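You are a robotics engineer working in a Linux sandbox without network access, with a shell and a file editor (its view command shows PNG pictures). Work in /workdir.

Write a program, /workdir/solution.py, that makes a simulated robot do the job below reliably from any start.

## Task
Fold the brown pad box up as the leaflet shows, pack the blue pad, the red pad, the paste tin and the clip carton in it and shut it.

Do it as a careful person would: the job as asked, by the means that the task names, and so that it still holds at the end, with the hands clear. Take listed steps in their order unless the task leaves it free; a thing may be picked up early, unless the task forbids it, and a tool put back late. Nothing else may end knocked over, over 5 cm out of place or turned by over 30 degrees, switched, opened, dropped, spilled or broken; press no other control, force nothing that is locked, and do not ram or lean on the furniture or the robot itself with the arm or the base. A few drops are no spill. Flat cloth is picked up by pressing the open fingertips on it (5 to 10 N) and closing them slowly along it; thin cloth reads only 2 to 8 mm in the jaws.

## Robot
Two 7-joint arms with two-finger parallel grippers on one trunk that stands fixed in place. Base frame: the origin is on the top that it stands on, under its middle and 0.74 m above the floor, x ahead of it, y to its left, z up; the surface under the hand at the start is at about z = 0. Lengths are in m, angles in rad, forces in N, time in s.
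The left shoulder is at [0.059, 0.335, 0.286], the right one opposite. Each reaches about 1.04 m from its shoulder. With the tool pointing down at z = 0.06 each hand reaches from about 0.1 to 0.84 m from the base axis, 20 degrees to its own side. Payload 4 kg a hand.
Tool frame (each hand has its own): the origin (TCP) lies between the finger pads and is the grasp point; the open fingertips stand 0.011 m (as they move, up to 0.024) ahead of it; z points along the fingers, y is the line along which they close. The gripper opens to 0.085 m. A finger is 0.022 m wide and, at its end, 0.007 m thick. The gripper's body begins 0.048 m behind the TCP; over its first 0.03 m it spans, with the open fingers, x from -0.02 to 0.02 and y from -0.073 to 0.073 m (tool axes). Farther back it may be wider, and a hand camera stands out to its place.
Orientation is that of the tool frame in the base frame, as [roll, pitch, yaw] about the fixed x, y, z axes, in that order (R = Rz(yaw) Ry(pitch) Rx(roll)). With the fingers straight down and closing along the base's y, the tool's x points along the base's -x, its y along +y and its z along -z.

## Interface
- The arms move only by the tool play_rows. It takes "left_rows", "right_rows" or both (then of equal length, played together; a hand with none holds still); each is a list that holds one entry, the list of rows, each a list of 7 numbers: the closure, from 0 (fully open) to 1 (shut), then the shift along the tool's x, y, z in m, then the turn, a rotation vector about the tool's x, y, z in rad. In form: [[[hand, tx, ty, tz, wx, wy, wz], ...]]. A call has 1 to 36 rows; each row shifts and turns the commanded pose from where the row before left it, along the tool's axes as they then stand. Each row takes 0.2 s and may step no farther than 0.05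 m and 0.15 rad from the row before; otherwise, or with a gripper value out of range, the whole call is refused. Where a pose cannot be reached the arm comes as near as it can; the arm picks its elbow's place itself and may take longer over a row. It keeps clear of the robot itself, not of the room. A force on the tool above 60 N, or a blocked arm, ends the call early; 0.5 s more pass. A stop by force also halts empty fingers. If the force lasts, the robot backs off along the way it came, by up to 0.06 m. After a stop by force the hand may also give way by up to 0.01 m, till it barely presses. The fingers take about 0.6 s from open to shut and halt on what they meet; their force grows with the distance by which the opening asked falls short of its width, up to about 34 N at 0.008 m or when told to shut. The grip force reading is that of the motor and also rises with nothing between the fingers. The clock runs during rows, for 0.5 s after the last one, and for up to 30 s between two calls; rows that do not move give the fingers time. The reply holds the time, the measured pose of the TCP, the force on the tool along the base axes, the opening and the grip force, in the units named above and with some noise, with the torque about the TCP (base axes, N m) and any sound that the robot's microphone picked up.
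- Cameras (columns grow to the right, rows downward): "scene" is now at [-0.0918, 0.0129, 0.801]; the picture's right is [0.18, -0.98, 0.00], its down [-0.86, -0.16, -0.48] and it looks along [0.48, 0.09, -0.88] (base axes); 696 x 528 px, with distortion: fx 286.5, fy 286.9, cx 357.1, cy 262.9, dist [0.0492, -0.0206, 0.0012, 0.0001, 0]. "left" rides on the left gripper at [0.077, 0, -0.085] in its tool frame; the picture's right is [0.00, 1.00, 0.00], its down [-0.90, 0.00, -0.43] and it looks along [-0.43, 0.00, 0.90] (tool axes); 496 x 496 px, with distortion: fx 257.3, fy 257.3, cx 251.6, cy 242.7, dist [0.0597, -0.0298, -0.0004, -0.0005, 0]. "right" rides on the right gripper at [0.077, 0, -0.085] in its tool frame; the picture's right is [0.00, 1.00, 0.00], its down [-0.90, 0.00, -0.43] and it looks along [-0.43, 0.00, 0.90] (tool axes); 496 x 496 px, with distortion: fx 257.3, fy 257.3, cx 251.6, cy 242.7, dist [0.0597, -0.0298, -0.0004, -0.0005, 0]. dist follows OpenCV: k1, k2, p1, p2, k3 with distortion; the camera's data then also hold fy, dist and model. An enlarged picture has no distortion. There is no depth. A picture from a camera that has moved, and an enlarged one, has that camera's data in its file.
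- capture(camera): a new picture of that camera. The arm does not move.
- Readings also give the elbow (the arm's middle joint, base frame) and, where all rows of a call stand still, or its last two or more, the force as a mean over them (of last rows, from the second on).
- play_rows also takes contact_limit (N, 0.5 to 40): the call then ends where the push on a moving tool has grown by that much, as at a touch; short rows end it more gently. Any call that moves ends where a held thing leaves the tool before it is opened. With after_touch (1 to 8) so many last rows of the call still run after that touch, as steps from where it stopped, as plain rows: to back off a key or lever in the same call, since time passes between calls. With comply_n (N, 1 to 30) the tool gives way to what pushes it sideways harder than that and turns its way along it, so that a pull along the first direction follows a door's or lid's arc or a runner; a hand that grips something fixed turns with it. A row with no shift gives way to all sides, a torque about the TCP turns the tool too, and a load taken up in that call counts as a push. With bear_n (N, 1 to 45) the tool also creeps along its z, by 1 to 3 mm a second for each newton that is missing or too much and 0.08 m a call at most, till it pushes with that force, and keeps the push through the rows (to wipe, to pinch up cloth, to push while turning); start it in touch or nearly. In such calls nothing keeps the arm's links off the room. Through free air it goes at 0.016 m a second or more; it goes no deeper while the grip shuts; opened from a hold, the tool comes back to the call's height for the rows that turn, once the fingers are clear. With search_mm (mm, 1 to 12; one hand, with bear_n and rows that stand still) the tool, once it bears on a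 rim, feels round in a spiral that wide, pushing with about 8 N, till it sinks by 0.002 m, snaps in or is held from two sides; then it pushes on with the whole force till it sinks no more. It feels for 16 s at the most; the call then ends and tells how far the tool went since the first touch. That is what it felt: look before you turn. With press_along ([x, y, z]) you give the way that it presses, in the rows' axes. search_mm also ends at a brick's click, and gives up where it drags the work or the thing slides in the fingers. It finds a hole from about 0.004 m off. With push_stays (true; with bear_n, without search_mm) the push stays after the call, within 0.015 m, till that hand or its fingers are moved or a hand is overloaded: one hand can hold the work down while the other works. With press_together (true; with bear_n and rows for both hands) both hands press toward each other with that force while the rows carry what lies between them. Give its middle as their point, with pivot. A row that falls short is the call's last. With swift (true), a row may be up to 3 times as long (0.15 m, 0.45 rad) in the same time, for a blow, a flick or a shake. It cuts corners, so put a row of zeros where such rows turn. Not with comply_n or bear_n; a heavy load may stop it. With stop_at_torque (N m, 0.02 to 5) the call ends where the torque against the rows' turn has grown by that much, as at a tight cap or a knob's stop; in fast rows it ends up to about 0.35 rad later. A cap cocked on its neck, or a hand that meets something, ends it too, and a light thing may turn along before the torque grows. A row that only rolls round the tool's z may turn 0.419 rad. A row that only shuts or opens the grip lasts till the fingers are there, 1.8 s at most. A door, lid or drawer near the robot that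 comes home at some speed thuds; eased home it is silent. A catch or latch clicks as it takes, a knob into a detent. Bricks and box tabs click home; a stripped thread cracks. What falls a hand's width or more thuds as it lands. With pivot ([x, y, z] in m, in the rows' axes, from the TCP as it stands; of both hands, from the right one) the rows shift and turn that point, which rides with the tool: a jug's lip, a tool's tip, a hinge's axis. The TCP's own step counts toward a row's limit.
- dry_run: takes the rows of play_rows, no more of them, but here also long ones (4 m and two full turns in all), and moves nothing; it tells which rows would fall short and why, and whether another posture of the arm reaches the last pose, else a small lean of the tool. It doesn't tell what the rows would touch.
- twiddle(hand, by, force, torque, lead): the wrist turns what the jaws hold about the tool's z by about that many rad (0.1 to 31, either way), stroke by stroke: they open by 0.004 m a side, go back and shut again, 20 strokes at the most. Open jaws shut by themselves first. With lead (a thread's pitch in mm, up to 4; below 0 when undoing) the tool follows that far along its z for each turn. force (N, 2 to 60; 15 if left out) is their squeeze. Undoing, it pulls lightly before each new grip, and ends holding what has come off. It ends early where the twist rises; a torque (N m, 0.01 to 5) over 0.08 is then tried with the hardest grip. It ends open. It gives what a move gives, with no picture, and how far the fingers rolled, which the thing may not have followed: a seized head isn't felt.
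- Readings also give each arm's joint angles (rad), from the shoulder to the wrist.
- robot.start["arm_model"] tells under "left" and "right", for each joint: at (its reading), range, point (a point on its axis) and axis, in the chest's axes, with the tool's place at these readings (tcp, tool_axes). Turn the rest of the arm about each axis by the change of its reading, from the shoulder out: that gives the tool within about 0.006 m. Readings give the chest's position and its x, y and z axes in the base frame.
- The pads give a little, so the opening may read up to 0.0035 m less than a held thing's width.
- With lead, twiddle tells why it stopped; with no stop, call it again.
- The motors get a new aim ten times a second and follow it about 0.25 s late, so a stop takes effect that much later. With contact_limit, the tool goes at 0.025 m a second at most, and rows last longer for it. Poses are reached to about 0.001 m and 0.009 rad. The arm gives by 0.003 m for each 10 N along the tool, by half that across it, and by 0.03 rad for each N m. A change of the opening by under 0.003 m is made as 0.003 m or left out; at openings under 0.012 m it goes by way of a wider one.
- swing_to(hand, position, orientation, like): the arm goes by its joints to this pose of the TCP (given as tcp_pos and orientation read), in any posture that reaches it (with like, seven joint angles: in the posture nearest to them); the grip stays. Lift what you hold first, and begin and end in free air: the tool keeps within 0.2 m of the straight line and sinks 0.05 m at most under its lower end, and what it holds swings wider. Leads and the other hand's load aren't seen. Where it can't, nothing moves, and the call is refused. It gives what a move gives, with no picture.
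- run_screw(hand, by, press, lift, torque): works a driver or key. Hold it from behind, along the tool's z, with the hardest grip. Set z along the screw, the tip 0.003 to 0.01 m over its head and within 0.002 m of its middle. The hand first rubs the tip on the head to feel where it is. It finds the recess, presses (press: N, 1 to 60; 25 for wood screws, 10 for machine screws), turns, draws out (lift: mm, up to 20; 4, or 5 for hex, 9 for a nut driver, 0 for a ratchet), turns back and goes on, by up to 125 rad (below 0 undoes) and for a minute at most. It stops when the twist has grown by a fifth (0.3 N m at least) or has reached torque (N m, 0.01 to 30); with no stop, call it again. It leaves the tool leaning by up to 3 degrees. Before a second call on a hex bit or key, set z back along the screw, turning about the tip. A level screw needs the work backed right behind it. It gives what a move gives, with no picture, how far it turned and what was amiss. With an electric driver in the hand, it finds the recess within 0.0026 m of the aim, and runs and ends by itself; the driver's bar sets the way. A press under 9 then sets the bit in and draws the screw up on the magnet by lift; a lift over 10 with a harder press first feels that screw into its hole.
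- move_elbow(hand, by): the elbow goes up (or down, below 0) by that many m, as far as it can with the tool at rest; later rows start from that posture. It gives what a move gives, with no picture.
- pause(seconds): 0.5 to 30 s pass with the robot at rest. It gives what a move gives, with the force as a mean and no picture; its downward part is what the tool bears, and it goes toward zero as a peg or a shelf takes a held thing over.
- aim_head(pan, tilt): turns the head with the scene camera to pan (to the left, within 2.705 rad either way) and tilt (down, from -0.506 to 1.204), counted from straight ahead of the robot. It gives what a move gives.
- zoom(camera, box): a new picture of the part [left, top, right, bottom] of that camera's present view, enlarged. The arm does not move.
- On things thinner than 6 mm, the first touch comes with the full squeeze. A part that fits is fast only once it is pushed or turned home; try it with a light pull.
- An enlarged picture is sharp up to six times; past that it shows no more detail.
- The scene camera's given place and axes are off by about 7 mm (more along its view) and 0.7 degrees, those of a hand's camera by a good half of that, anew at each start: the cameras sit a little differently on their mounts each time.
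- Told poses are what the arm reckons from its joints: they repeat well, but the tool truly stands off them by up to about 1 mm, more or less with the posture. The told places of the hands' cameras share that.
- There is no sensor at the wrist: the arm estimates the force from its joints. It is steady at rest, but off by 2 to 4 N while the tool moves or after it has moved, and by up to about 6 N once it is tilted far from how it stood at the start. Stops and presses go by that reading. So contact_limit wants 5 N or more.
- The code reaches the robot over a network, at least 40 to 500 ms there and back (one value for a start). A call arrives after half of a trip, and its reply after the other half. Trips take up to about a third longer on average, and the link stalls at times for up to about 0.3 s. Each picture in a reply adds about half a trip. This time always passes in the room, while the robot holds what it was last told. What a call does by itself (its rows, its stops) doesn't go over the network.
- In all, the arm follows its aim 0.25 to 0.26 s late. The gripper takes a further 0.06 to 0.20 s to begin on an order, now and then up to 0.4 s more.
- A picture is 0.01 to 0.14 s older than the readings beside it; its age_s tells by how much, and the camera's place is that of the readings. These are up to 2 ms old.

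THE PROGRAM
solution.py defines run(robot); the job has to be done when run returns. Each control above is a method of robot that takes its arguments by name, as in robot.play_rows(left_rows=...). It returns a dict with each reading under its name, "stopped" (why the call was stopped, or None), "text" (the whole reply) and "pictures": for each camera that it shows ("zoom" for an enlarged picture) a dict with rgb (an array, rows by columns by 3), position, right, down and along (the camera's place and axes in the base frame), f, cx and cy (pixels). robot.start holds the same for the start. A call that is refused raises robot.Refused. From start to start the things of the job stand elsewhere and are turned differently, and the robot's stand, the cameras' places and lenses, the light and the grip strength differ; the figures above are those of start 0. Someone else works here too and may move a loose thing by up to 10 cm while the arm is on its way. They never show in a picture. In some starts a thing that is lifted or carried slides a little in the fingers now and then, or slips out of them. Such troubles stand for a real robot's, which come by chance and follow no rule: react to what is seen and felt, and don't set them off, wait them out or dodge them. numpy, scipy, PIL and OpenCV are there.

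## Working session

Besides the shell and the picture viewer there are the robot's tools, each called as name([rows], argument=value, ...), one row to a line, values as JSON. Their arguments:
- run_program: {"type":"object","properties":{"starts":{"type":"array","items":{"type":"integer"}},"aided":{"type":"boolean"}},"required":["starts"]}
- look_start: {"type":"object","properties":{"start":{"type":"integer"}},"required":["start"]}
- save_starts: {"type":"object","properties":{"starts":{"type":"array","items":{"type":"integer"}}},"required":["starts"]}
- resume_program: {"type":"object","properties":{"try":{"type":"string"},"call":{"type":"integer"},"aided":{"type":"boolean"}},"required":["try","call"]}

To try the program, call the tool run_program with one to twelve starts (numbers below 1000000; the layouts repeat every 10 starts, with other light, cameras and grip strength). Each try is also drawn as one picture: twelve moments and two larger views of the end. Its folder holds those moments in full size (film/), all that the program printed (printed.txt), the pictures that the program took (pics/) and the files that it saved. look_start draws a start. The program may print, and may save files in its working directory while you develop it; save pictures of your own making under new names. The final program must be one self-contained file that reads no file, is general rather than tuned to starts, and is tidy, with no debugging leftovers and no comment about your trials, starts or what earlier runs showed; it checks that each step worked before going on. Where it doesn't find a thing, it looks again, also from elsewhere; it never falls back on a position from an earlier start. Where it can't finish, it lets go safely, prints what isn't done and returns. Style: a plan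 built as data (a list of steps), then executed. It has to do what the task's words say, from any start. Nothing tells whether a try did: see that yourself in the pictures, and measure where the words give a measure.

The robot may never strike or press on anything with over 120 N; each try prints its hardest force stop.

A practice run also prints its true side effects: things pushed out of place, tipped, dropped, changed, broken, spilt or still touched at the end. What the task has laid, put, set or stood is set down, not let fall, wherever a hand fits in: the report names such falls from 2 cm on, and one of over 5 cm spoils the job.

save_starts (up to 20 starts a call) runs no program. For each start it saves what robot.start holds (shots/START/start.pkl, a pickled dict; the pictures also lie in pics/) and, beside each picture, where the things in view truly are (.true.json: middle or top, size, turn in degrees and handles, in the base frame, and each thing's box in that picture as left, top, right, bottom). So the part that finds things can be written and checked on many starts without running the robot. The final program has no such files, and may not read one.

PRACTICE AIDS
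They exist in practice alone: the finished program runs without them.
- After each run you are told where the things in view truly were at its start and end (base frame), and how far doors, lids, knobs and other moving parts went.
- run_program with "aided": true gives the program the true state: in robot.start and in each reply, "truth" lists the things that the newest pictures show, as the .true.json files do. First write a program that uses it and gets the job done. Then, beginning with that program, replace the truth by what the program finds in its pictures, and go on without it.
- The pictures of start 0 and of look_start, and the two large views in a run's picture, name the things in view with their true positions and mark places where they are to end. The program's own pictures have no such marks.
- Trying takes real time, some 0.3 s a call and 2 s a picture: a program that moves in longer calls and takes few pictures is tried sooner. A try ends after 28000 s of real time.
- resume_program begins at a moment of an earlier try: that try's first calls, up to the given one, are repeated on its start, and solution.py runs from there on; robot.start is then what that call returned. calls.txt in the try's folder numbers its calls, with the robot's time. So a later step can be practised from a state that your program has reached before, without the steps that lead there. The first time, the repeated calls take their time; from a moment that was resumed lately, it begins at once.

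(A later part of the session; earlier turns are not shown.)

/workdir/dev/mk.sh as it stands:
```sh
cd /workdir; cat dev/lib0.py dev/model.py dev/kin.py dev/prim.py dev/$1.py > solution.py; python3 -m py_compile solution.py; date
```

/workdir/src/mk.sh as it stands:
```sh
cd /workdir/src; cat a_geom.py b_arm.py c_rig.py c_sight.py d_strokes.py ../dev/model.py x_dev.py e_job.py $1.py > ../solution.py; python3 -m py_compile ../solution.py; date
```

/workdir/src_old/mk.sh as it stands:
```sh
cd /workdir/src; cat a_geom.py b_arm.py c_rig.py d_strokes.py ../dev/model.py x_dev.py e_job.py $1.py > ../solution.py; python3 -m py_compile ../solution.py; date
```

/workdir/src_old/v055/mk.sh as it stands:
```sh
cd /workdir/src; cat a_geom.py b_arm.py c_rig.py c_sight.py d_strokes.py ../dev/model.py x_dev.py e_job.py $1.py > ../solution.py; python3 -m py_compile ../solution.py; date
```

run_program(starts=[200,201,202,203,204,205])

```text
start 200: the program ran to its end; ended at 1390 s after 856 calls; force stops 3, the hardest at 65 N; side effects: none; picture: runs/069_start200/film.png
truly, at the start (base frame, m): brown pad box middle [0.308, -0.007, 0.002], turned 77.0 degrees; blue pad middle [0.428, 0.268, 0.021], turned 95.0 degrees; brown pad box inside top [0.307, -0.006, 0.003], turned 77.0 degrees; red pad middle [0.351, 0.264, 0.021], turned 90.0 degrees; paste tin middle [0.272, 0.261, 0.023], turned 101.0 degrees; clip carton middle [0.197, 0.257, 0.023], turned 97.0 degrees; brown pad box front wall middle [0.392, -0.026, 0.002], turned to -0.0 degrees (shut 90.0, open 0.0); brown pad box wall top middle [0.416, -0.032, 0.002], turned to -0.0 degrees (shut 90.0, open 0.0); brown pad box inner wall middle [0.44, -0.038, 0.002], turned to -0.0 degrees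 (shut 90.0, open 0.0); brown pad box right front ear middle [0.426, 0.11, 0.002], turned to -0.0 degrees (shut 90.0, open 0.0); brown pad box right side middle [0.341, 0.13, 0.002], turned to 0.0 degrees (shut 90.0, open 0.0); brown pad box back wall middle [0.225, 0.013, 0.002], turned to -0.0 degrees (shut 90.0, open 0.0); brown pad box left front ear middle [0.362, -0.164, 0.002], turned to -0.0 degrees (shut 90.0, open 0.0); brown pad box left side middle [0.276, -0.143, 0.002], turned to 0.0 degrees (shut 90.0, open 0.0); brown pad box right back ear middle [0.258, 0.15, 0.002], turned to 0.0 degrees (shut 90.0, open 0.0); brown pad box left back ear middle [0.193, -0.124, 0.002], turned to 0.0 degrees (shut 90.0, open 0.0)
truly, at the end (base frame, m): brown pad box middle [0.377, -0.155, 0.002], turned 46.0 degrees; blue pad middle [0.324, -0.175, 0.012], turned 50.0 degrees; brown pad box inside top [0.376, -0.154, 0.003], turned 46.0 degrees; red pad middle [0.393, -0.102, 0.012], turned 39.0 degrees; paste tin middle [0.433, -0.134, 0.014], turned 102.0 degrees; clip carton middle [0.371, -0.194, 0.014], turned 46.0 degrees; brown pad box wall top middle [0.421, -0.198, 0.045], turned to 82.8 degrees (shut 90.0, open 0.0); brown pad box front wall middle [0.423, -0.2, 0.023], turned to 89.4 degrees (shut 90.0, open 0.0); brown pad box inner wall middle [0.418, -0.196, 0.024], turned to 96.1 degrees (shut 90.0, open 0.0); brown pad box lid flap middle [0.339, -0.118, 0.163], turned to 28.1 degrees (shut 90.0, open 0.0); brown pad box right side middle [0.46, -0.071, 0.023], turned to 91.7 degrees (shut 90.0, open 0.0); brown pad box left side middle [0.294, -0.24, 0.023], turned to 91.7 degrees (shut 90.0, open 0.0); brown pad box lid middle [0.321, -0.101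, 0.093], turned to 51.1 degrees (shut 90.0, open 0.0); brown pad box right lid wing middle [0.413, -0.031, 0.092], turned to 91.9 degrees (shut 90.0, open 0.0); brown pad box left lid wing middle [0.253, -0.194, 0.092], turned to 92.1 degrees (shut 90.0, open 0.0); brown pad box back wall middle [0.322, -0.101, 0.018], turned to 51.4 degrees (shut 90.0, open 0.0)
truly, parts that move: brown pad box front wall turns from 90 (shut) to 0 (open) degrees: -0 at the start, -0.1 to 92.3 on the way, 89.4 at the end; brown pad box wall top turns from 90 (shut) to 0 (open) degrees: -0 at the start, -0.2 to 120.7 on the way, 82.8 at the end; brown pad box inner wall turns from 90 (shut) to 0 (open) degrees: -0 at the start, -6.9 to 108.7 on the way, 96.1 at the end; brown pad box right front ear turns from 90 (shut) to 0 (open) degrees: -0 at the start, -34 to 145.5 on the way, 89.6 at the end; brown pad box right side turns from 90 (shut) to 0 (open) degrees: 0 at the start, 0 to 148.6 on the way, 91.7 at the end; brown pad box back wall turns from 90 (shut) to 0 (open) degrees: -0 at the start, -0.2 to 90.6 on the way, 51.4 at the end; brown pad box left front ear turns from 90 (shut) to 0 (open) degrees: -0 at the start, -30.6 to 145.3 on the way, 89.6 at the end; brown pad box left side turns from 90 (shut) to 0 (open) degrees: 0 at the start, 0 to 147.7 on the way, 91.7 at the end
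Done: fold the left side up
Done: fold the right side up
Done: turn the left front ear in
Done: turn the right front ear in
Done: turn the left back ear in
Done: turn the right back ear in
Done: crease the top of the front wall
Done: raise the front wall
Done: roll it over the ears till its tabs sit in the slots
Done: fold the left wing of the lid up
Done: fold the right wing of the lid up
Done: fold the tuck of the lid up
Done: raise the back wall
Done: pack the blue pad
Done: pack the red pad
Done: pack the paste tin
Done: pack the clip carton
  the left hand was stopped
  the left hand was stopped
  the lid does not stand ready to be tucked in
  the left hand was stopped
Stopped: the card does not stay as it should
Not done: shut the lid

start 201: the program ran to its end; ended at 1049 s after 635 calls; force stops 0; side effects: none; picture: runs/069_start201/film.png
truly, at the start (base frame, m): brown pad box middle [0.333, -0.024, 0.002], turned 72.0 degrees; blue pad middle [0.421, 0.281, 0.021], turned 91.0 degrees; brown pad box inside top [0.332, -0.023, 0.003], turned 72.0 degrees; red pad middle [0.344, 0.282, 0.021], turned 86.0 degrees; paste tin middle [0.265, 0.282, 0.023], turned 97.0 degrees; clip carton middle [0.19, 0.283, 0.023], turned 93.0 degrees; pad kit board middle [0.305, 0.282, 0.006], turned 89.0 degrees; brown pad box front wall middle [0.415, -0.05, 0.002], turned to -0.0 degrees (shut 90.0, open 0.0); brown pad box wall top middle [0.439, -0.057, 0.002], turned to -0.0 degrees (shut 90.0, open 0.0); brown pad box right side middle [0.376, 0.11, 0.002], turned to 0.0 degrees (shut 90.0, open 0.0); brown pad box inner wall middle [0.462, -0.065, 0.002], turned to -0.0 degrees (shut 90.0, open 0.0); brown pad box right front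 ear middle [0.46, 0.083, 0.002], turned to -0.0 degrees (shut 90.0, open 0.0); brown pad box back wall middle [0.252, 0.002, 0.002], turned to -0.0 degrees (shut 90.0, open 0.0); brown pad box right back ear middle [0.295, 0.136, 0.002], turned to 0.0 degrees (shut 90.0, open 0.0); brown pad box left side middle [0.291, -0.158, 0.002], turned to 0.0 degrees (shut 90.0, open 0.0); brown pad box left front ear middle [0.374, -0.184, 0.002], turned to -0.0 degrees (shut 90.0, open 0.0)
truly, at the end (base frame, m): brown pad box middle [0.387, -0.201, 0.002], turned 46.0 degrees; brown pad box inside top [0.385, -0.2, 0.003], turned 46.0 degrees; brown pad box wall top middle [0.431, -0.243, 0.045], turned to 81.6 degrees (shut 90.0, open 0.0); brown pad box left front ear middle [0.367, -0.31, 0.023], turned to 89.5 degrees (shut 90.0, open 0.0); brown pad box lid flap middle [0.425, -0.238, 0.03], turned to 87.4 degrees (shut 90.0, open 0.0); brown pad box lid middle [0.381, -0.196, 0.046], turned to 91.8 degrees (shut 90.0, open 0.0); brown pad box front wall middle [0.433, -0.246, 0.023], turned to 89.4 degrees (shut 90.0, open 0.0); brown pad box inner wall middle [0.428, -0.241, 0.025], turned to 97.4 degrees (shut 90.0, open 0.0); brown pad box left lid wing middle [0.306, -0.28, 0.03], turned to 96.1 degrees (shut 90.0, open 0.0); brown pad box left side middle [0.304, -0.288, 0.023], turned to 89.0 degrees (shut 90.0, open 0.0); pad box leaflet middle [-0.176, 0.002, 0.133], turned 89.0 degrees; brown pad box left back ear middle [0.277, -0.228, 0.023], turned to 89.3 degrees (shut 90.0, open 0.0); brown pad box back wall middle [0.339, -0.156, 0.023], turned to 86.9 degrees (shut 90.0, open 0.0); pad kit board middle [0.305, 0.282, 0.006], turned 89.0 degrees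; brown pad box right lid wing middle [0.462, -0.116, 0.03], turned to 94.2 degrees (shut 90.0, open 0.0); brown pad box right side middle [0.469, -0.115, 0.023], turned to 89.0 degrees (shut 90.0, open 0.0)
truly, parts that move: brown pad box front wall turns from 90 (shut) to 0 (open) degrees: -0 at the start, -0.1 to 93.1 on the way, 89.4 at the end; brown pad box wall top turns from 90 (shut) to 0 (open) degrees: -0 at the start, -0.1 to 124.5 on the way, 81.6 at the end; brown pad box right side turns from 90 (shut) to 0 (open) degrees: 0 at the start, 0 to 150 on the way, 89 at the end; brown pad box inner wall turns from 90 (shut) to 0 (open) degrees: -0 at the start, -7.2 to 109.2 on the way, 97.4 at the end; brown pad box right front ear turns from 90 (shut) to 0 (open) degrees: -0 at the start, -39.5 to 154.4 on the way, 89.5 at the end; brown pad box back wall turns from 90 (shut) to 0 (open) degrees: -0 at the start, -0.2 to 90.6 on the way, 86.9 at the end; brown pad box right back ear turns from 90 (shut) to 0 (open) degrees: 0 at the start, -39.4 to 163 on the way, 89.3 at the end; brown pad box left side turns from 90 (shut) to 0 (open) degrees: 0 at the start, 0 to 157.2 on the way, 89 at the end
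  a fingertip caught on the bench
Done: fold the left side up
Done: fold the right side up
Done: turn the left front ear in
Done: turn the right front ear in
Done: turn the left back ear in
Done: turn the right back ear in
Done: crease the top of the front wall
Done: raise the front wall
Done: roll it over the ears till its tabs sit in the slots
Done: fold the left wing of the lid up
Done: fold the right wing of the lid up
Done: fold the tuck of the lid up
Done: raise the back wall
Done: pack the blue pad
Done: pack the red pad
Done: pack the paste tin
Done: pack the clip carton
Done: shut the lid

start 202: the program ran to its end; ended at 1045 s after 711 calls; force stops 0; side effects: none; picture: runs/069_start202/film.png
truly, at the start (base frame, m): brown pad box middle [0.294, -0.037, 0.002], turned 79.0 degrees; blue pad middle [0.418, 0.28, 0.021], turned 90.0 degrees; brown pad box inside top [0.293, -0.037, 0.003], turned 79.0 degrees; red pad middle [0.341, 0.283, 0.021], turned 85.0 degrees; paste tin middle [0.261, 0.285, 0.023], turned 96.0 degrees; clip carton middle [0.186, 0.288, 0.023], turned 92.0 degrees; brown pad box right front ear middle [0.407, 0.085, 0.002], turned to -0.0 degrees (shut 90.0, open 0.0); brown pad box front wall middle [0.379, -0.053, 0.002], turned to -0.0 degrees (shut 90.0, open 0.0); brown pad box right side middle [0.32, 0.101, 0.002], turned to 0.0 degrees (shut 90.0, open 0.0); brown pad box wall top middle [0.403, -0.058, 0.002], turned to -0.0 degrees (shut 90.0, open 0.0); brown pad box inner wall middle [0.427, -0.062, 0.002], turned to -0.0 degrees (shut 90.0, open 0.0); brown pad box right back ear middle [0.237, 0.117, 0.002], turned to 0.0 degrees (shut 90.0, open 0.0); brown pad box back wall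 middle [0.21, -0.021, 0.002], turned to -0.0 degrees (shut 90.0, open 0.0); pad kit board middle [0.301, 0.284, 0.006], turned 88.0 degrees; brown pad box left front ear middle [0.355, -0.191, 0.002], turned to -0.0 degrees (shut 90.0, open 0.0); brown pad box left side middle [0.268, -0.175, 0.002], turned to 0.0 degrees (shut 90.0, open 0.0)
truly, at the end (base frame, m): brown pad box middle [0.403, -0.214, 0.002], turned 47.0 degrees; brown pad box left front ear middle [0.385, -0.323, 0.024], turned to 89.5 degrees (shut 90.0, open 0.0); brown pad box wall top middle [0.448, -0.255, 0.045], turned to 81.0 degrees (shut 90.0, open 0.0); brown pad box left lid wing middle [0.324, -0.294, 0.032], turned to 94.8 degrees (shut 90.0, open 0.0); brown pad box left side middle [0.322, -0.302, 0.023], turned to 88.9 degrees (shut 90.0, open 0.0); brown pad box lid flap middle [0.442, -0.25, 0.033], turned to 88.4 degrees (shut 90.0, open 0.0); brown pad box front wall middle [0.45, -0.258, 0.023], turned to 89.4 degrees (shut 90.0, open 0.0); brown pad box inner wall middle [0.445, -0.253, 0.025], turned to 97.9 degrees (shut 90.0, open 0.0); brown pad box lid middle [0.398, -0.209, 0.047], turned to 90.5 degrees (shut 90.0, open 0.0); pad kit board middle [0.301, 0.284, 0.006], turned 88.0 degrees; brown pad box left back ear middle [0.294, -0.242, 0.023], turned to 89.3 degrees (shut 90.0, open 0.0); beige shorts middle [0.222, -0.629, 0.036], its own corners (two of the hem, then the upper outer ends) [[0.272, -0.641, 0.001], [0.266, -0.524, 0.001], [0.156, -0.511, 0.004], [0.134, -0.66, 0.002]], the middle of its top edge [0.202, -0.553, 0.001], 17% lying open; brown pad box right lid wing middle [0.477, -0.128, 0.032], turned to 94.7 degrees (shut 90.0, open 0.0);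 brown pad box back wall middle [0.355, -0.17, 0.023], turned to 86.8 degrees (shut 90.0, open 0.0); brown pad box right side middle [0.484, -0.126, 0.023], turned to 88.8 degrees (shut 90.0, open 0.0)
truly, parts that move: brown pad box right front ear turns from 90 (shut) to 0 (open) degrees: -0 at the start, -56.6 to 154.7 on the way, 89.5 at the end; brown pad box front wall turns from 90 (shut) to 0 (open) degrees: -0 at the start, -0.1 to 92.1 on the way, 89.4 at the end; brown pad box right side turns from 90 (shut) to 0 (open) degrees: 0 at the start, 0 to 154.9 on the way, 88.8 at the end; brown pad box wall top turns from 90 (shut) to 0 (open) degrees: -0 at the start, -0.1 to 118.5 on the way, 81 at the end; brown pad box inner wall turns from 90 (shut) to 0 (open) degrees: -0 at the start, -6.1 to 108.3 on the way, 97.9 at the end; brown pad box right back ear turns from 90 (shut) to 0 (open) degrees: 0 at the start, -56.6 to 163.6 on the way, 89.3 at the end; brown pad box back wall turns from 90 (shut) to 0 (open) degrees: -0 at the start, -0.2 to 90.6 on the way, 86.8 at the end; brown pad box left front ear turns from 90 (shut) to 0 (open) degrees: -0 at the start, -59.5 to 146.6 on the way, 89.5 at the end
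Done: fold the left side up
Done: fold the right side up
Done: turn the left front ear in
Done: turn the right front ear in
Done: turn the left back ear in
Done: turn the right back ear in
Done: crease the top of the front wall
Done: raise the front wall
Done: roll it over the ears till its tabs sit in the slots
Done: fold the left wing of the lid up
Done: fold the right wing of the lid up
Done: fold the tuck of the lid up
Done: raise the back wall
Done: pack the blue pad
Done: pack the red pad
Done: pack the paste tin
  the clip carton is not between the fingers
Done: pack the clip carton
Done: shut the lid

start 203: the program ran to its end; ended at 1260 s after 805 calls; force stops 1, the hardest at 60 N; side effects: none; picture: runs/069_start203/film.png
truly, at the start (base frame, m): brown pad box middle [0.077, -0.127, 0.002], turned 51.0 degrees; blue pad middle [0.344, -0.049, 0.021], turned 51.0 degrees; brown pad box inside top [0.075, -0.126, 0.003], turned 51.0 degrees; red pad middle [0.286, 0.001, 0.021], turned 46.0 degrees; paste tin middle [0.226, 0.053, 0.023], turned 57.0 degrees; clip carton middle [0.169, 0.102, 0.023], turned 53.0 degrees; pad kit board middle [0.256, 0.027, 0.006], turned 49.0 degrees; brown pad box right front ear middle [0.233, -0.073, 0.002], turned to -0.0 degrees (shut 90.0, open 0.0)
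truly, at the end (base frame, m): brown pad box middle [-0.178, -0.224, 0.002], turned 90.0 degrees; brown pad box inside top [-0.179, -0.224, 0.003], turned 90.0 degrees; beige shorts middle [-0.429, -0.531, 0.036], its own corners (two of the hem, then the upper outer ends) [[-0.403, -0.575, 0.001], [-0.323, -0.488, 0.001], [-0.392, -0.401, 0.004], [-0.513, -0.491, 0.002]], the middle of its top edge [-0.39, -0.464, 0.001], 17% lying open; brown pad box left lid wing middle [-0.182, -0.339, 0.027], turned to 90.7 degrees (shut 90.0, open 0.0); brown pad box left side middle [-0.177, -0.344, 0.023], turned to 89.3 degrees (shut 90.0, open 0.0); pad kit board middle [0.256, 0.027, 0.006], turned 49.0 degrees; brown pad box right front ear middle [-0.117, -0.132, 0.023], turned to 89.5 degrees (shut 90.0, open 0.0); brown pad box wall top middle [-0.117, -0.224, 0.045], turned to 81.8 degrees (shut 90.0, open 0.0); brown pad box lid middle [-0.185, -0.224, 0.043], turned to 94.2 degrees (shut 90.0, open 0.0); brown pad box front wall middle [-0.113, -0.224, 0.023], turned to 89.4 degrees (shut 90.0, open 0.0); brown pad box right side middle [-0.178, -0.105, 0.023], turned to 89.3 degrees (shut 90.0, open 0.0); brown pad box inner wall middle [-0.12, -0.224, 0.024], turned to 97.2 degrees (shut 90.0, open 0.0); brown pad box right lid wing middle [-0.183, -0.111, 0.027], turned to 95.4 degrees (shut 90.0, open 0.0); brown pad box lid flap middle [-0.125, -0.224, 0.024], turned to 85.3 degrees (shut 90.0, open 0.0); brown pad box back wall middle [-0.243, -0.225, 0.023], turned to 87.2 degrees (shut 90.0, open 0.0)
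truly, parts that move: brown pad box right front ear turns from 90 (shut) to 0 (open) degrees: -0 at the start, -35.9 to 144.5 on the way, 89.5 at the end; brown pad box inner wall turns from 90 (shut) to 0 (open) degrees: -0 at the start, -4.9 to 109.5 on the way, 97.2 at the end; brown pad box wall top turns from 90 (shut) to 0 (open) degrees: -0 at the start, -0 to 122 on the way, 81.8 at the end; brown pad box front wall turns from 90 (shut) to 0 (open) degrees: -0 at the start, -0.1 to 92.7 on the way, 89.4 at the end; brown pad box left front ear turns from 90 (shut) to 0 (open) degrees: -0 at the start, -69.3 to 148.6 on the way, 89.5 at the end; brown pad box left side turns from 90 (shut) to 0 (open) degrees: 0 at the start, -0.1 to 158.5 on the way, 89.3 at the end; brown pad box right side turns from 90 (shut) to 0 (open) degrees: 0 at the start, 0 to 149.3 on the way, 89.3 at the end; brown pad box back wall turns from 90 (shut) to 0 (open) degrees: -0 at the start, -0.2 to 90.6 on the way, 87.2 at the end
  the left side slipped off the fingertip
  the right hand was stopped
Done: fold the left side up
Done: fold the right side up
Done: turn the left front ear in
Done: turn the right front ear in
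Done: turn the left back ear in
Done: turn the right back ear in
Done: crease the top of the front wall
Done: raise the front wall
Done: roll it over the ears till its tabs sit in the slots
Done: fold the left wing of the lid up
Done: fold the right wing of the lid up
Done: fold the tuck of the lid up
Done: raise the back wall
Done: pack the blue pad
Done: pack the red pad
Done: pack the paste tin
Done: pack the clip carton
Done: shut the lid

start 204: the program ran to its end; ended at 944 s after 662 calls; force stops 0; side effects: none; picture: runs/069_start204/film.png
truly, at the start (base frame, m): brown pad box middle [0.264, -0.018, 0.002], turned 92.0 degrees; blue pad middle [0.43, 0.238, 0.021], turned 89.0 degrees; brown pad box inside top [0.262, -0.018, 0.003], turned 92.0 degrees; red pad middle [0.353, 0.242, 0.021], turned 84.0 degrees; paste tin middle [0.274, 0.246, 0.023], turned 95.0 degrees; clip carton middle [0.199, 0.249, 0.023], turned 91.0 degrees; brown pad box wall top middle [0.374, -0.015, 0.002], turned to -0.0 degrees (shut 90.0, open 0.0); brown pad box inner wall middle [0.399, -0.014, 0.002], turned to -0.0 degrees (shut 90.0, open 0.0); brown pad box front wall middle [0.35, -0.015, 0.002], turned to -0.0 degrees (shut 90.0, open 0.0); brown pad box right front ear middle [0.347, 0.125, 0.002], turned to -0.0 degrees (shut 90.0, open 0.0); brown pad box right side middle [0.259, 0.122, 0.002], turned to 0.0 degrees (shut 90.0, open 0.0); brown pad box left front ear middle [0.356, -0.156, 0.002], turned to -0.0 degrees (shut 90.0, open 0.0); pad kit board middle [0.314, 0.244, 0.006], turned 87.0 degrees; brown pad box back wall middle [0.178, -0.021, 0.002], turned to -0.0 degrees (shut 90.0, open 0.0); brown pad box right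 back ear middle [0.174, 0.119, 0.002], turned to 0.0 degrees (shut 90.0, open 0.0); brown pad box left side middle [0.268, -0.159, 0.002], turned to 0.0 degrees (shut 90.0, open 0.0)
truly, at the end (base frame, m): brown pad box middle [0.4, -0.217, 0.002], turned 47.0 degrees; brown pad box left front ear middle [0.381, -0.326, 0.024], turned to 89.5 degrees (shut 90.0, open 0.0); brown pad box wall top middle [0.445, -0.259, 0.045], turned to 81.2 degrees (shut 90.0, open 0.0); brown pad box left lid wing middle [0.32, -0.297, 0.032], turned to 93.4 degrees (shut 90.0, open 0.0); brown pad box left side middle [0.318, -0.304, 0.023], turned to 88.6 degrees (shut 90.0, open 0.0); brown pad box lid flap middle [0.439, -0.253, 0.034], turned to 88.9 degrees (shut 90.0, open 0.0); brown pad box front wall middle [0.447, -0.261, 0.023], turned to 89.4 degrees (shut 90.0, open 0.0); brown pad box inner wall middle [0.442, -0.256, 0.025], turned to 97.8 degrees (shut 90.0, open 0.0); brown pad box lid middle [0.395, -0.212, 0.048], turned to 89.8 degrees (shut 90.0, open 0.0); pad kit board middle [0.314, 0.244, 0.006], turned 87.0 degrees; brown pad box left back ear middle [0.291, -0.244, 0.023], turned to 89.2 degrees (shut 90.0, open 0.0); brown pad box back wall middle [0.353, -0.172, 0.023], turned to 86.7 degrees (shut 90.0, open 0.0); brown pad box right lid wing middle [0.476, -0.132, 0.032], turned to 94.5 degrees (shut 90.0, open 0.0); brown pad box right side middle [0.483, -0.13, 0.023], turned to 88.6 degrees (shut 90.0, open 0.0); beige shorts middle [0.222, -0.629, 0.036], its own corners (two of the hem, then the upper outer ends) [[0.272, -0.641, 0.001], [0.266, -0.524, 0.001], [0.156, -0.511, 0.004], [0.134, -0.66, 0.002]], the middle of its top edge [0.202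, -0.553, 0.001], 17% lying open
truly, parts that move: brown pad box wall top turns from 90 (shut) to 0 (open) degrees: -0 at the start, -0.1 to 120.6 on the way, 81.2 at the end; brown pad box inner wall turns from 90 (shut) to 0 (open) degrees: -0 at the start, -7.5 to 108.3 on the way, 97.8 at the end; brown pad box front wall turns from 90 (shut) to 0 (open) degrees: -0 at the start, -0.1 to 93.3 on the way, 89.4 at the end; brown pad box right front ear turns from 90 (shut) to 0 (open) degrees: -0 at the start, -68.8 to 156.4 on the way, 89.5 at the end; brown pad box right side turns from 90 (shut) to 0 (open) degrees: 0 at the start, 0 to 158.6 on the way, 88.6 at the end; brown pad box left front ear turns from 90 (shut) to 0 (open) degrees: -0 at the start, -60.5 to 145 on the way, 89.5 at the end; brown pad box back wall turns from 90 (shut) to 0 (open) degrees: -0 at the start, -0.2 to 90.6 on the way, 86.7 at the end; brown pad box right back ear turns from 90 (shut) to 0 (open) degrees: 0 at the start, -68.8 to 162.3 on the way, 89.2 at the end
Done: fold the left side up
Done: fold the right side up
Done: turn the left front ear in
Done: turn the right front ear in
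Done: turn the left back ear in
Done: turn the right back ear in
Done: crease the top of the front wall
Done: raise the front wall
Done: roll it over the ears till its tabs sit in the slots
Done: fold the left wing of the lid up
Done: fold the right wing of the lid up
Done: fold the tuck of the lid up
Done: raise the back wall
Done: pack the blue pad
Done: pack the red pad
Done: pack the paste tin
Done: pack the clip carton
Done: shut the lid

start 205: the program ran to its end; ended at 1798 s after 1042 calls; force stops 0; side effects: none; picture: runs/069_start205/film.png
truly, at the start (base frame, m): brown pad box middle [0.047, -0.164, 0.002], turned 45.0 degrees; blue pad middle [0.316, -0.062, 0.021], turned 41.0 degrees; brown pad box inside top [0.046, -0.163, 0.003], turned 45.0 degrees; red pad middle [0.268, -0.002, 0.021], turned 36.0 degrees; paste tin middle [0.218, 0.059, 0.023], turned 47.0 degrees; clip carton middle [0.171, 0.118, 0.023], turned 43.0 degrees; pad kit board middle [0.243, 0.028, 0.006], turned 39.0 degrees
truly, at the end (base frame, m): brown pad box middle [-0.155, -0.201, 0.002], turned 90.0 degrees; brown pad box inside top [-0.156, -0.201, 0.003], turned 90.0 degrees; beige shorts middle [-0.429, -0.531, 0.036], its own corners (two of the hem, then the upper outer ends) [[-0.403, -0.575, 0.001], [-0.323, -0.488, 0.001], [-0.392, -0.401, 0.004], [-0.513, -0.491, 0.002]], the middle of its top edge [-0.39, -0.464, 0.001], 17% lying open; pad kit board middle [0.243, 0.028, 0.006], turned 39.0 degrees; brown pad box right front ear middle [-0.094, -0.109, 0.023], turned to 89.5 degrees (shut 90.0, open 0.0); brown pad box left lid wing middle [-0.159, -0.315, 0.028], turned to 91.5 degrees (shut 90.0, open 0.0); brown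 pad box left side middle [-0.154, -0.32, 0.023], turned to 89.2 degrees (shut 90.0, open 0.0); brown pad box wall top middle [-0.094, -0.201, 0.045], turned to 82.2 degrees (shut 90.0, open 0.0); brown pad box front wall middle [-0.09, -0.201, 0.023], turned to 89.4 degrees (shut 90.0, open 0.0); brown pad box inner wall middle [-0.097, -0.201, 0.024], turned to 97.0 degrees (shut 90.0, open 0.0); brown pad box lid flap middle [-0.102, -0.201, 0.025], turned to 85.4 degrees (shut 90.0, open 0.0); brown pad box right side middle [-0.155, -0.082, 0.023], turned to 89.3 degrees (shut 90.0, open 0.0); brown pad box right lid wing middle [-0.159, -0.088, 0.028], turned to 94.7 degrees (shut 90.0, open 0.0); brown pad box lid middle [-0.162, -0.201, 0.044], turned to 93.8 degrees (shut 90.0, open 0.0); brown pad box back wall middle [-0.22, -0.201, 0.023], turned to 87.1 degrees (shut 90.0, open 0.0); brown pad box right back ear middle [-0.216, -0.106, 0.023], turned to 89.3 degrees (shut 90.0, open 0.0)
truly, parts that move: brown pad box right front ear turns from 90 (shut) to 0 (open) degrees: -0 at the start, -43.1 to 147.3 on the way, 89.5 at the end; brown pad box right side turns from 90 (shut) to 0 (open) degrees: 0 at the start, 0 to 151.4 on the way, 89.3 at the end; brown pad box inner wall turns from 90 (shut) to 0 (open) degrees: -0 at the start, -6.4 to 108.7 on the way, 97 at the end; brown pad box wall top turns from 90 (shut) to 0 (open) degrees: -0 at the start, -0 to 122.6 on the way, 82.2 at the end; brown pad box front wall turns from 90 (shut) to 0 (open) degrees: -0 at the start, -0.1 to 93.4 on the way, 89.4 at the end; brown pad box right back ear turns from 90 (shut) to 0 (open) degrees: 0 at the start, -46.6 to 163.3 on the way, 89.3 at the end;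 brown pad box back wall turns from 90 (shut) to 0 (open) degrees: -0 at the start, -0.2 to 90.6 on the way, 87.1 at the end; brown pad box right lid wing turns from 90 (shut) to 0 (open) degrees: 0 at the start, 0 to 172 on the way, 94.7 at the end
  a fingertip caught on the bench
Done: fold the left side up
Done: fold the right side up
Done: turn the left front ear in
Done: turn the right front ear in
Done: turn the left back ear in
Done: turn the right back ear in
Done: crease the top of the front wall
Done: raise the front wall
Done: roll it over the ears till its tabs sit in the slots
Done: fold the left wing of the lid up
Done: fold the right wing of the lid up
Done: fold the tuck of the lid up
Done: raise the back wall
Done: pack the blue pad
Done: pack the red pad
Done: pack the paste tin
Done: pack the clip carton
Done: shut the lid
```

View /workdir/runs/069_start200/film.png

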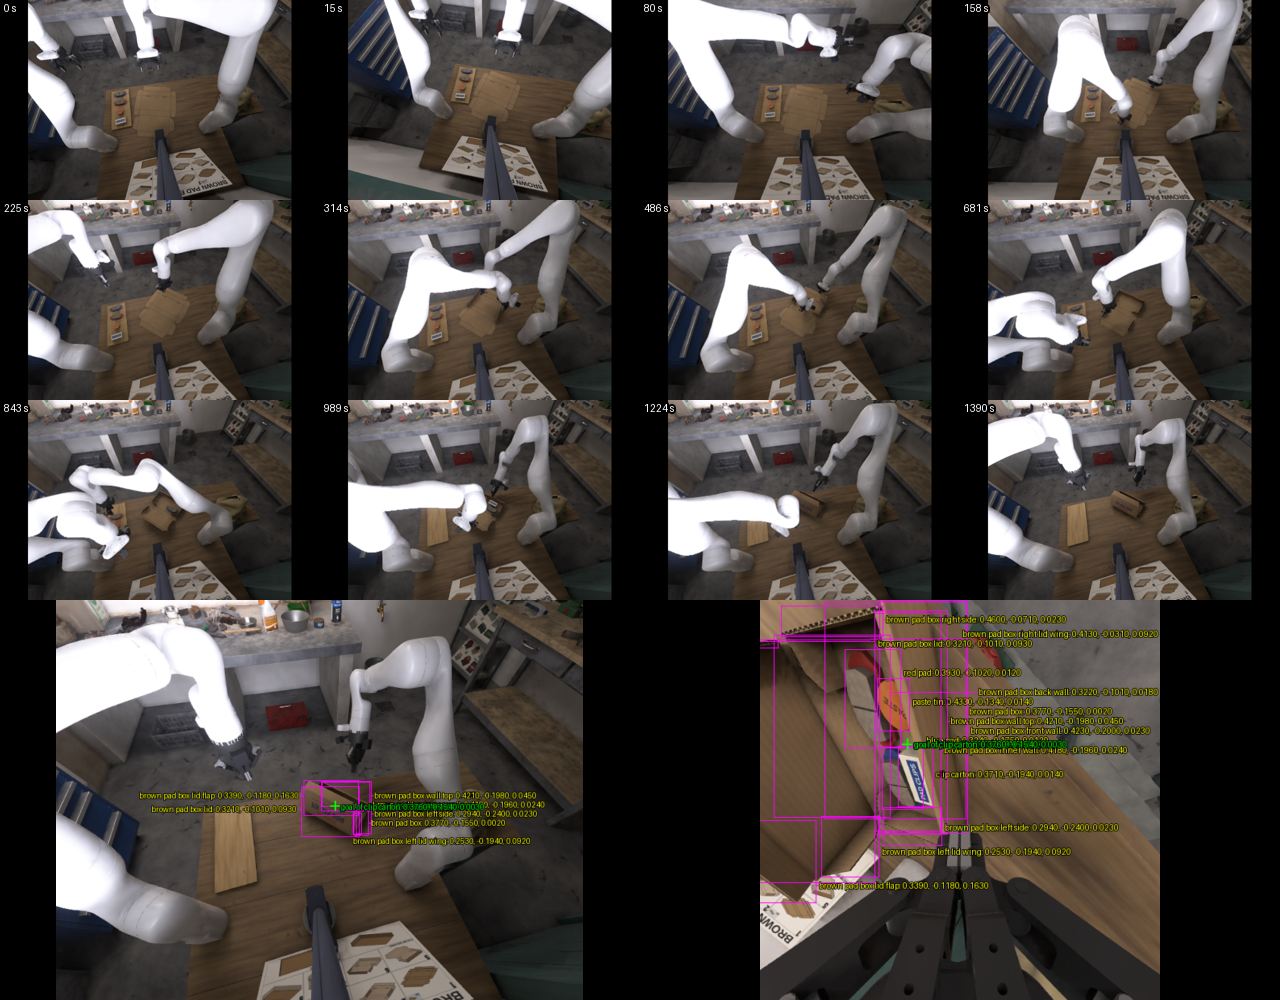

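```bash
cd /workdir; ls runs/069_start200 runs/069_start200/film; awk 'NR>=590' runs/069_start200/calls.txt | awk '{printf "%s:%s:%s ", $1,$2,substr($4,1,4)} /stop|forc/{printf "[%s] ", $0}' | fold -w 220 | head -30
```

```text
runs/069_start200:
calls.txt
film
film.png
pics
printed.txt
solution.py

runs/069_start200/film:
00_0s.png
01_15s.png
02_80s.png
03_158s.png
04_225s.png
05_314s.png
06_486s.png
07_681s.png
08_843s.png
09_989s.png
10_1224s.png
11_1390s.png
590:929.0:play 591:929.2:dry_ 592:929.3:zoom 593:929.6:capt 594:932.2:play 595:935.7:play 596:936.5:play 597:936.7:capt 598:937.8:play 599:939.7:play 600:947.6:play 601:948.6:play 602:948.8:zoom 603:949.1:capt 604:951.1:
play 605:956.2:play 606:957.8:play 607:959.0:play 608:959.2:capt 609:959.5:capt 610:959.7:zoom 611:961.2:capt 612:961.5:capt 613:961.8:zoom 614:962.6:zoom 615:964.1:capt 616:964.4:capt 617:964.7:zoom 618:966.4:zoom 619:9
68.4:capt 620:968.7:capt 621:969.0:zoom 622:970.1:zoom 623:971.4:capt 624:971.7:capt 625:972.0:zoom 626:972.5:zoom 627:973.0:capt 628:973.3:capt 629:973.5:zoom 630:974.4:zoom 631:979.7:swin 632:984.0:swin 633:985.5:play 
634:985.6:dry_ 635:985.8:capt 636:986.1:capt 637:986.4:zoom 638:989.2:play 639:989.3:zoom 640:989.6:capt 641:992.9:play 642:997.3:play 643:998.4:play 644:1001.0:play 645:1001.2:capt 646:1001.5:capt 647:1001.8:zoom 648:10
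08.2:play 649:1010.5:play 650:1011.9:play 651:1013.4:play 652:1014.6:play 653:1015.7:play 654:1016.8:play 655:1017.8:play 656:1018.9:play 657:1019.7:play 658:1021.8:play 659:1022.6:play 660:1024.7:play 661:1026.3:play 66
2:1027.4:play 663:1028.4:play 664:1028.6:capt 665:1028.9:capt 666:1029.1:zoom 667:1039.4:swin 668:1040.8:swin 669:1044.2:swin 670:1045.0:play 671:1045.2:dry_ 672:1045.3:capt 673:1045.6:capt 674:1045.9:zoom 675:1047.1:cap
t 676:1047.4:capt 677:1047.7:zoom 678:1052.0:swin 679:1055.6:swin 680:1057.1:swin 681:1057.2:capt 682:1057.5:capt 683:1057.8:zoom 684:1059.8:swin 685:1060.7:swin 686:1060.9:capt 687:1061.1:capt 688:1061.4:zoom 689:1071.8
:swin 690:1076.2:swin 691:1079.0:swin 692:1081.9:swin 693:1084.9:swin 694:1087.8:swin 695:1088.7:play 696:1088.8:dry_ 697:1089.0:capt 698:1089.2:capt 699:1089.5:zoom 700:1091.6:play 701:1091.8:zoom 702:1092.0:capt 703:10
96.7:play 704:1101.1:play 705:1102.2:play 706:1104.8:play 707:1105.9:play 708:1106.0:capt 709:1106.3:capt 710:1106.6:zoom 711:1116.1:swin 712:1119.1:swin 713:1120.0:play 714:1120.2:dry_ 715:1120.3:capt 716:1120.6:capt 71
7:1120.9:zoom 718:1121.8:capt 719:1122.1:capt 720:1122.3:zoom 721:1125.9:swin 722:1128.8:swin 723:1131.7:swin 724:1134.5:swin 725:1139.1:swin 726:1142.9:swin 727:1146.1:swin 728:1146.3:capt 729:1146.5:capt 730:1146.8:zoo
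m 731:1149.1:swin 732:1150.2:swin 733:1151.0:swin 734:1151.2:capt 735:1151.5:capt 736:1151.8:zoom 737:1162.8:swin 738:1165.7:swin 739:1168.5:swin 740:1171.3:swin 741:1174.2:swin 742:1177.1:swin 743:1179.8:swin 744:1180.7
:play 745:1180.8:dry_ 746:1181.0:capt 747:1181.2:capt 748:1181.5:zoom 749:1183.7:play 750:1183.8:zoom 751:1184.1:capt 752:1188.4:play 753:1192.9:play 754:1194.1:play 755:1196.8:play 756:1198.0:play 757:1198.1:capt 758:11
98.4:capt 759:1198.6:zoom 760:1207.3:swin 761:1211.9:swin 762:1216.4:swin 763:1219.2:swin 764:1222.4:swin 765:1223.3:play 766:1223.4:dry_ 767:1223.6:capt 768:1223.8:capt 769:1224.1:zoom 770:1225.1:capt 771:1225.4:capt 77
2:1225.6:zoom 773:1231.0:swin 774:1235.0:swin 775:1237.3:swin 776:1239.9:swin 777:1240.0:capt 778:1240.3:capt 779:1240.6:zoom 780:1244.0:swin 781:1244.9:swin 782:1245.8:swin 783:1246.0:capt 784:1246.3:capt 785:1246.5:zoo
m 786:1256.3:swin 787:1262.2:swin 788:1263.0:play 789:1263.2:dry_ 790:1263.3:capt 791:1263.6:capt 792:1263.9:zoom 793:1266.4:play 794:1266.5:zoom 795:1266.8:capt 796:1271.0:play 797:1275.4:play 798:1276.5:play 799:1279.2
:play 800:1279.3:capt 801:1279.6:capt 802:1279.9:zoom 803:1283.9:play 804:1285.0:play 805:1285.1:capt 806:1285.4:capt 807:1285.7:zoom 808:1299.7:swin 809:1303.0:swin 810:1306.0:swin 811:1306.9:play 812:1307.0:dry_ 813:13
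07.2:capt 814:1307.4:capt 815:1307.7:zoom 816:1309.0:capt 817:1309.3:capt 818:1309.5:zoom 819:1313.5:swin 820:1315.7:swin 821:1317.3:swin 822:1320.0:swin 823:1320.2:capt 824:1320.5:capt 825:1320.7:zoom 826:1322.7:swin 82
7:1323.6:swin 828:1323.7:capt 829:1324.0:capt 830:1324.3:zoom 831:1335.3:swin 832:1338.1:swin 833:1340.9:swin 834:1343.6:swin 835:1346.3:swin 836:1347.1:play 837:1347.3:dry_ 838:1347.4:capt 839:1347.7:capt 840:1348.0:zoo
m 841:1350.4:play 842:1350.6:zoom 843:1350.9:capt 844:1355.6:play 845:1360.1:play 846:1361.1:play 847:1364.0:play 848:1365.2:play 849:1365.3:capt 850:1365.6:capt 851:1365.9:zoom 852:1378.6:swin 853:1381.3:swin 854:1384.1
:swin 855:1386.8:swin 856:1389.6:swin 
```

```bash
cd /workdir; cat > dev/mo.py <<'E'
import sys, glob
from PIL import Image, ImageDraw
run=sys.argv[1]; cols=int(sys.argv[2]); S=int(sys.argv[3]); ks=sys.argv[4:]
fs=[glob.glob(f'/workdir/runs/{run}/pics/{int(k):03d}_*.png')[0] for k in ks]
o=Image.new('RGB',(S*cols,S*((len(fs)+cols-1)//cols)))
for n,f in enumerate(fs):
    i=Image.open(f).convert('RGB'); i.thumbnail((S,S)); ImageDraw.Draw(i).text((3,3),f.split('/')[-1],fill=(255,255,0)); o.paste(i,(S*(n%cols),S*(n//cols)))
o.save('/tmp/m.png')
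E
python3 dev/mo.py 069_start200 3 480 635 636 637 645 646 647 664 665 666
```

```text
Traceback (most recent call last):
  File "/workdir/dev/mo.py", line 4, in <module>
    fs=[glob.glob(f'/workdir/runs/{run}/pics/{int(k):03d}_*.png')[0] for k in ks]
        ~~~~~~~~~~~~~~~~~~~~~~~~~~~~~~~~~~~~~~~~~~~~~~~~~~~~~~~~~^^^
IndexError: list index out of range
```

View /tmp/m.png

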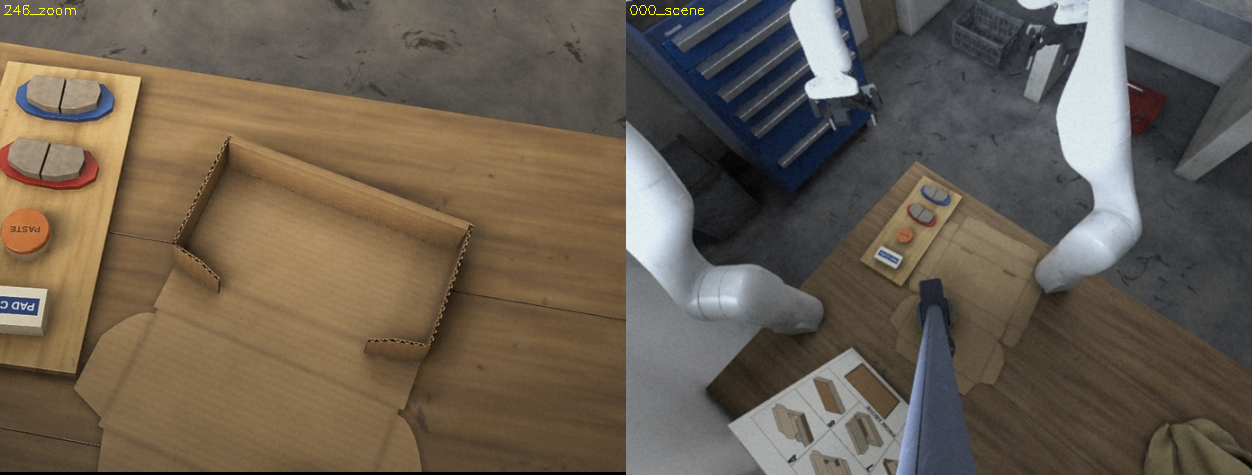

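```bash
cd /workdir; ls runs/069_start200/pics | grep png | wc -l; ls runs/069_start200/pics | grep png | tail -5 | tr '\n' ' '; cat dev/mkres.py
```

```text
332
892_zoom.png 893_left.png 899_left.png 900_right.png 901_zoom.png """mkres.py RUN CALL 'code' : solution.py that goes on from a call of a run"""
import sys,glob,pickle,zlib,base64,os
run,call,code=sys.argv[1],int(sys.argv[2]),sys.argv[3]
f=[g for g in sorted(glob.glob(f'/workdir/runs/{run}/snap_*look.pkl')) if int(g.split('snap_')[1][:4])<=call+int(os.environ.get('AHEAD',0))][-1]
s=pickle.load(open(f,'rb')); s={k:s[k] for k in ('place','folds','firm','mounts','casts','state')}; s['call']=call
open('/workdir/src/mr.py','w').write('def run_(robot):\n    job = resumed(robot, %r); rig = job.rig\n'%base64.b64encode(zlib.compress(pickle.dumps(s))).decode()+''.join('    '+l+'\n' for l in code.split('\n')))
print(f); os.system('sh /workdir/src/mk.sh mr')
```

```bash
cd /workdir; ls runs/069_start200/pics | grep png | awk -F_ '$1>660 && $1<765' | sed 's/.png//' | tr '\n' ' '
```

```text
661_zoom 662_zoom 663_left 664_right 665_zoom 666_zoom 667_left 668_right 669_zoom 670_zoom 671_left 672_right 673_zoom 674_zoom 679_left 680_right 681_zoom 684_zoom 685_left 690_left 691_right 692_zoom 709_left 710_right 711_zoom 718_left 719_right 720_zoom 721_left 722_right 723_zoom 727_left 728_right 729_zoom 732_left 733_right 734_zoom 743_left 744_right 745_zoom 747_zoom 748_left 755_left 756_right 757_zoom 762_left 763_right 764_zoom 
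```

```bash
cd /workdir; python3 dev/mo.py 069_start200 3 470 679 680 681 690 691 692 709 710 711
```

```text
(no output)
```

View /tmp/m.png

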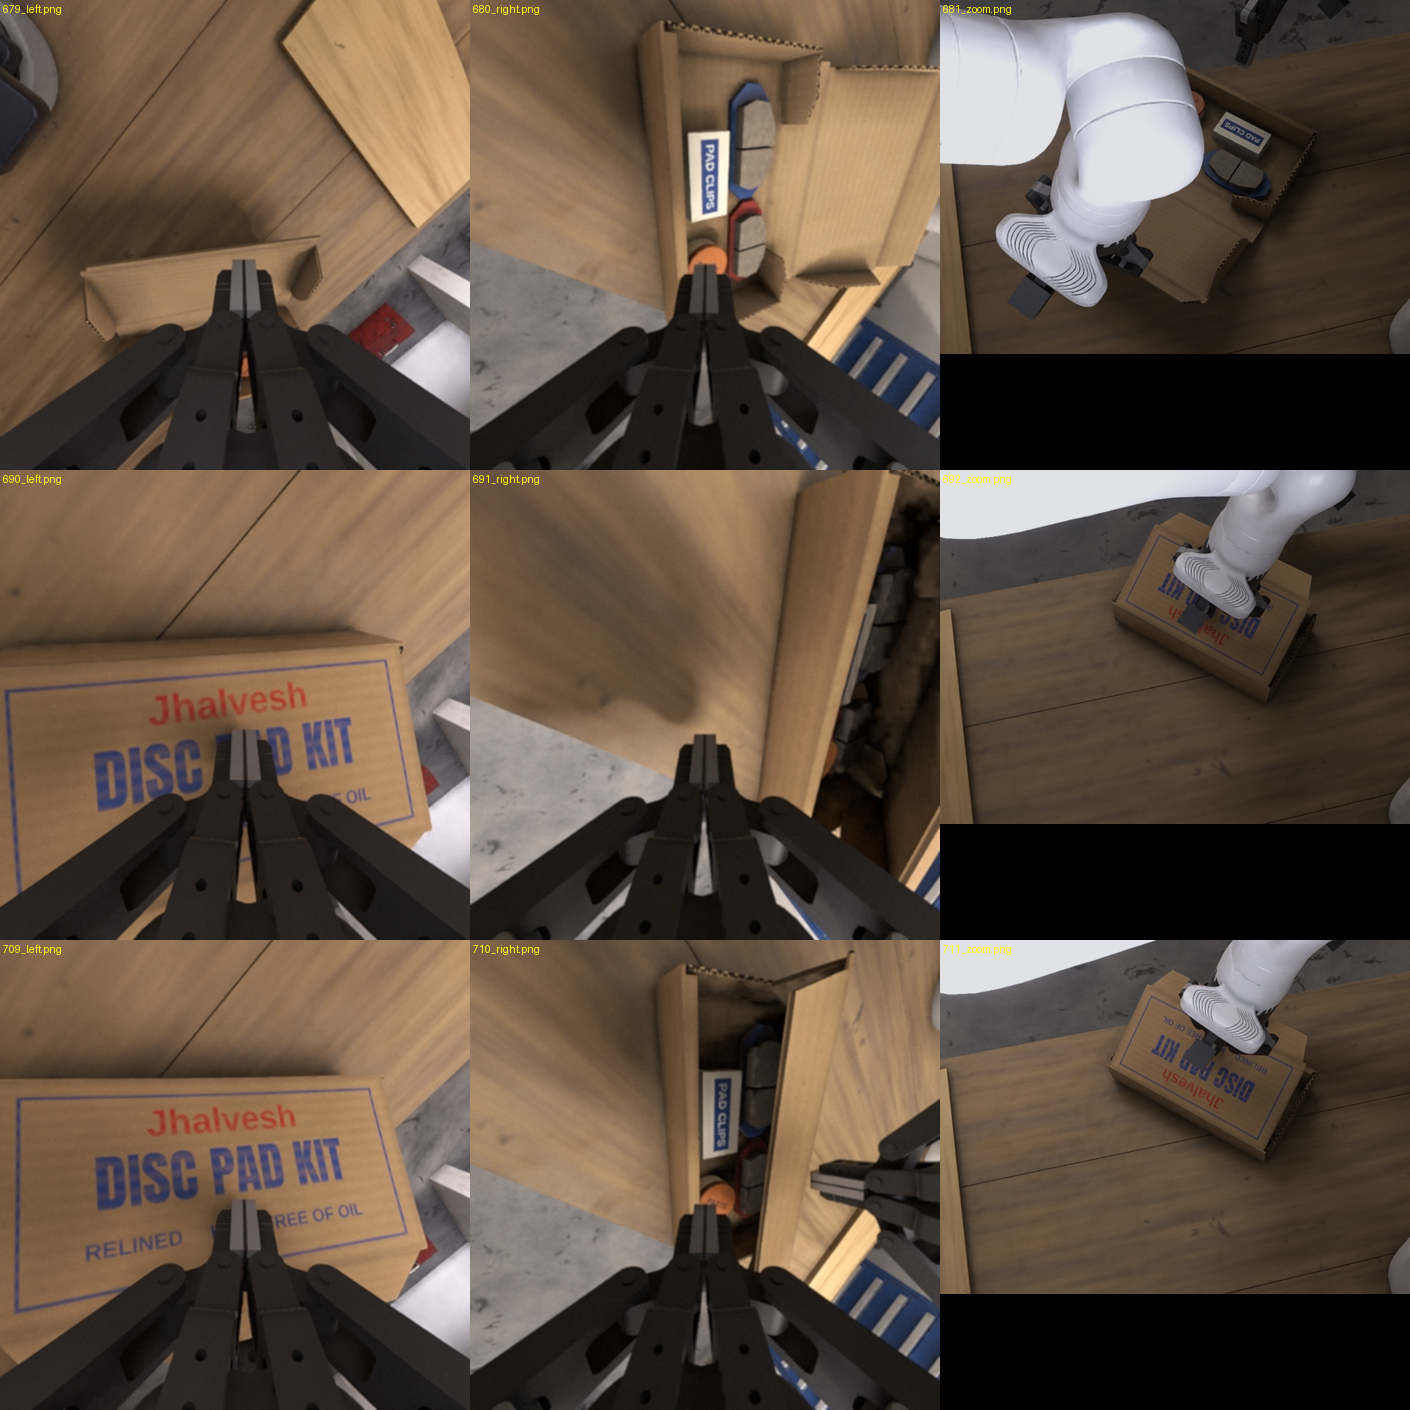

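```bash
cd /workdir; sh src/mk.sh m1
```

```text
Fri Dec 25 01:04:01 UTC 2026
```

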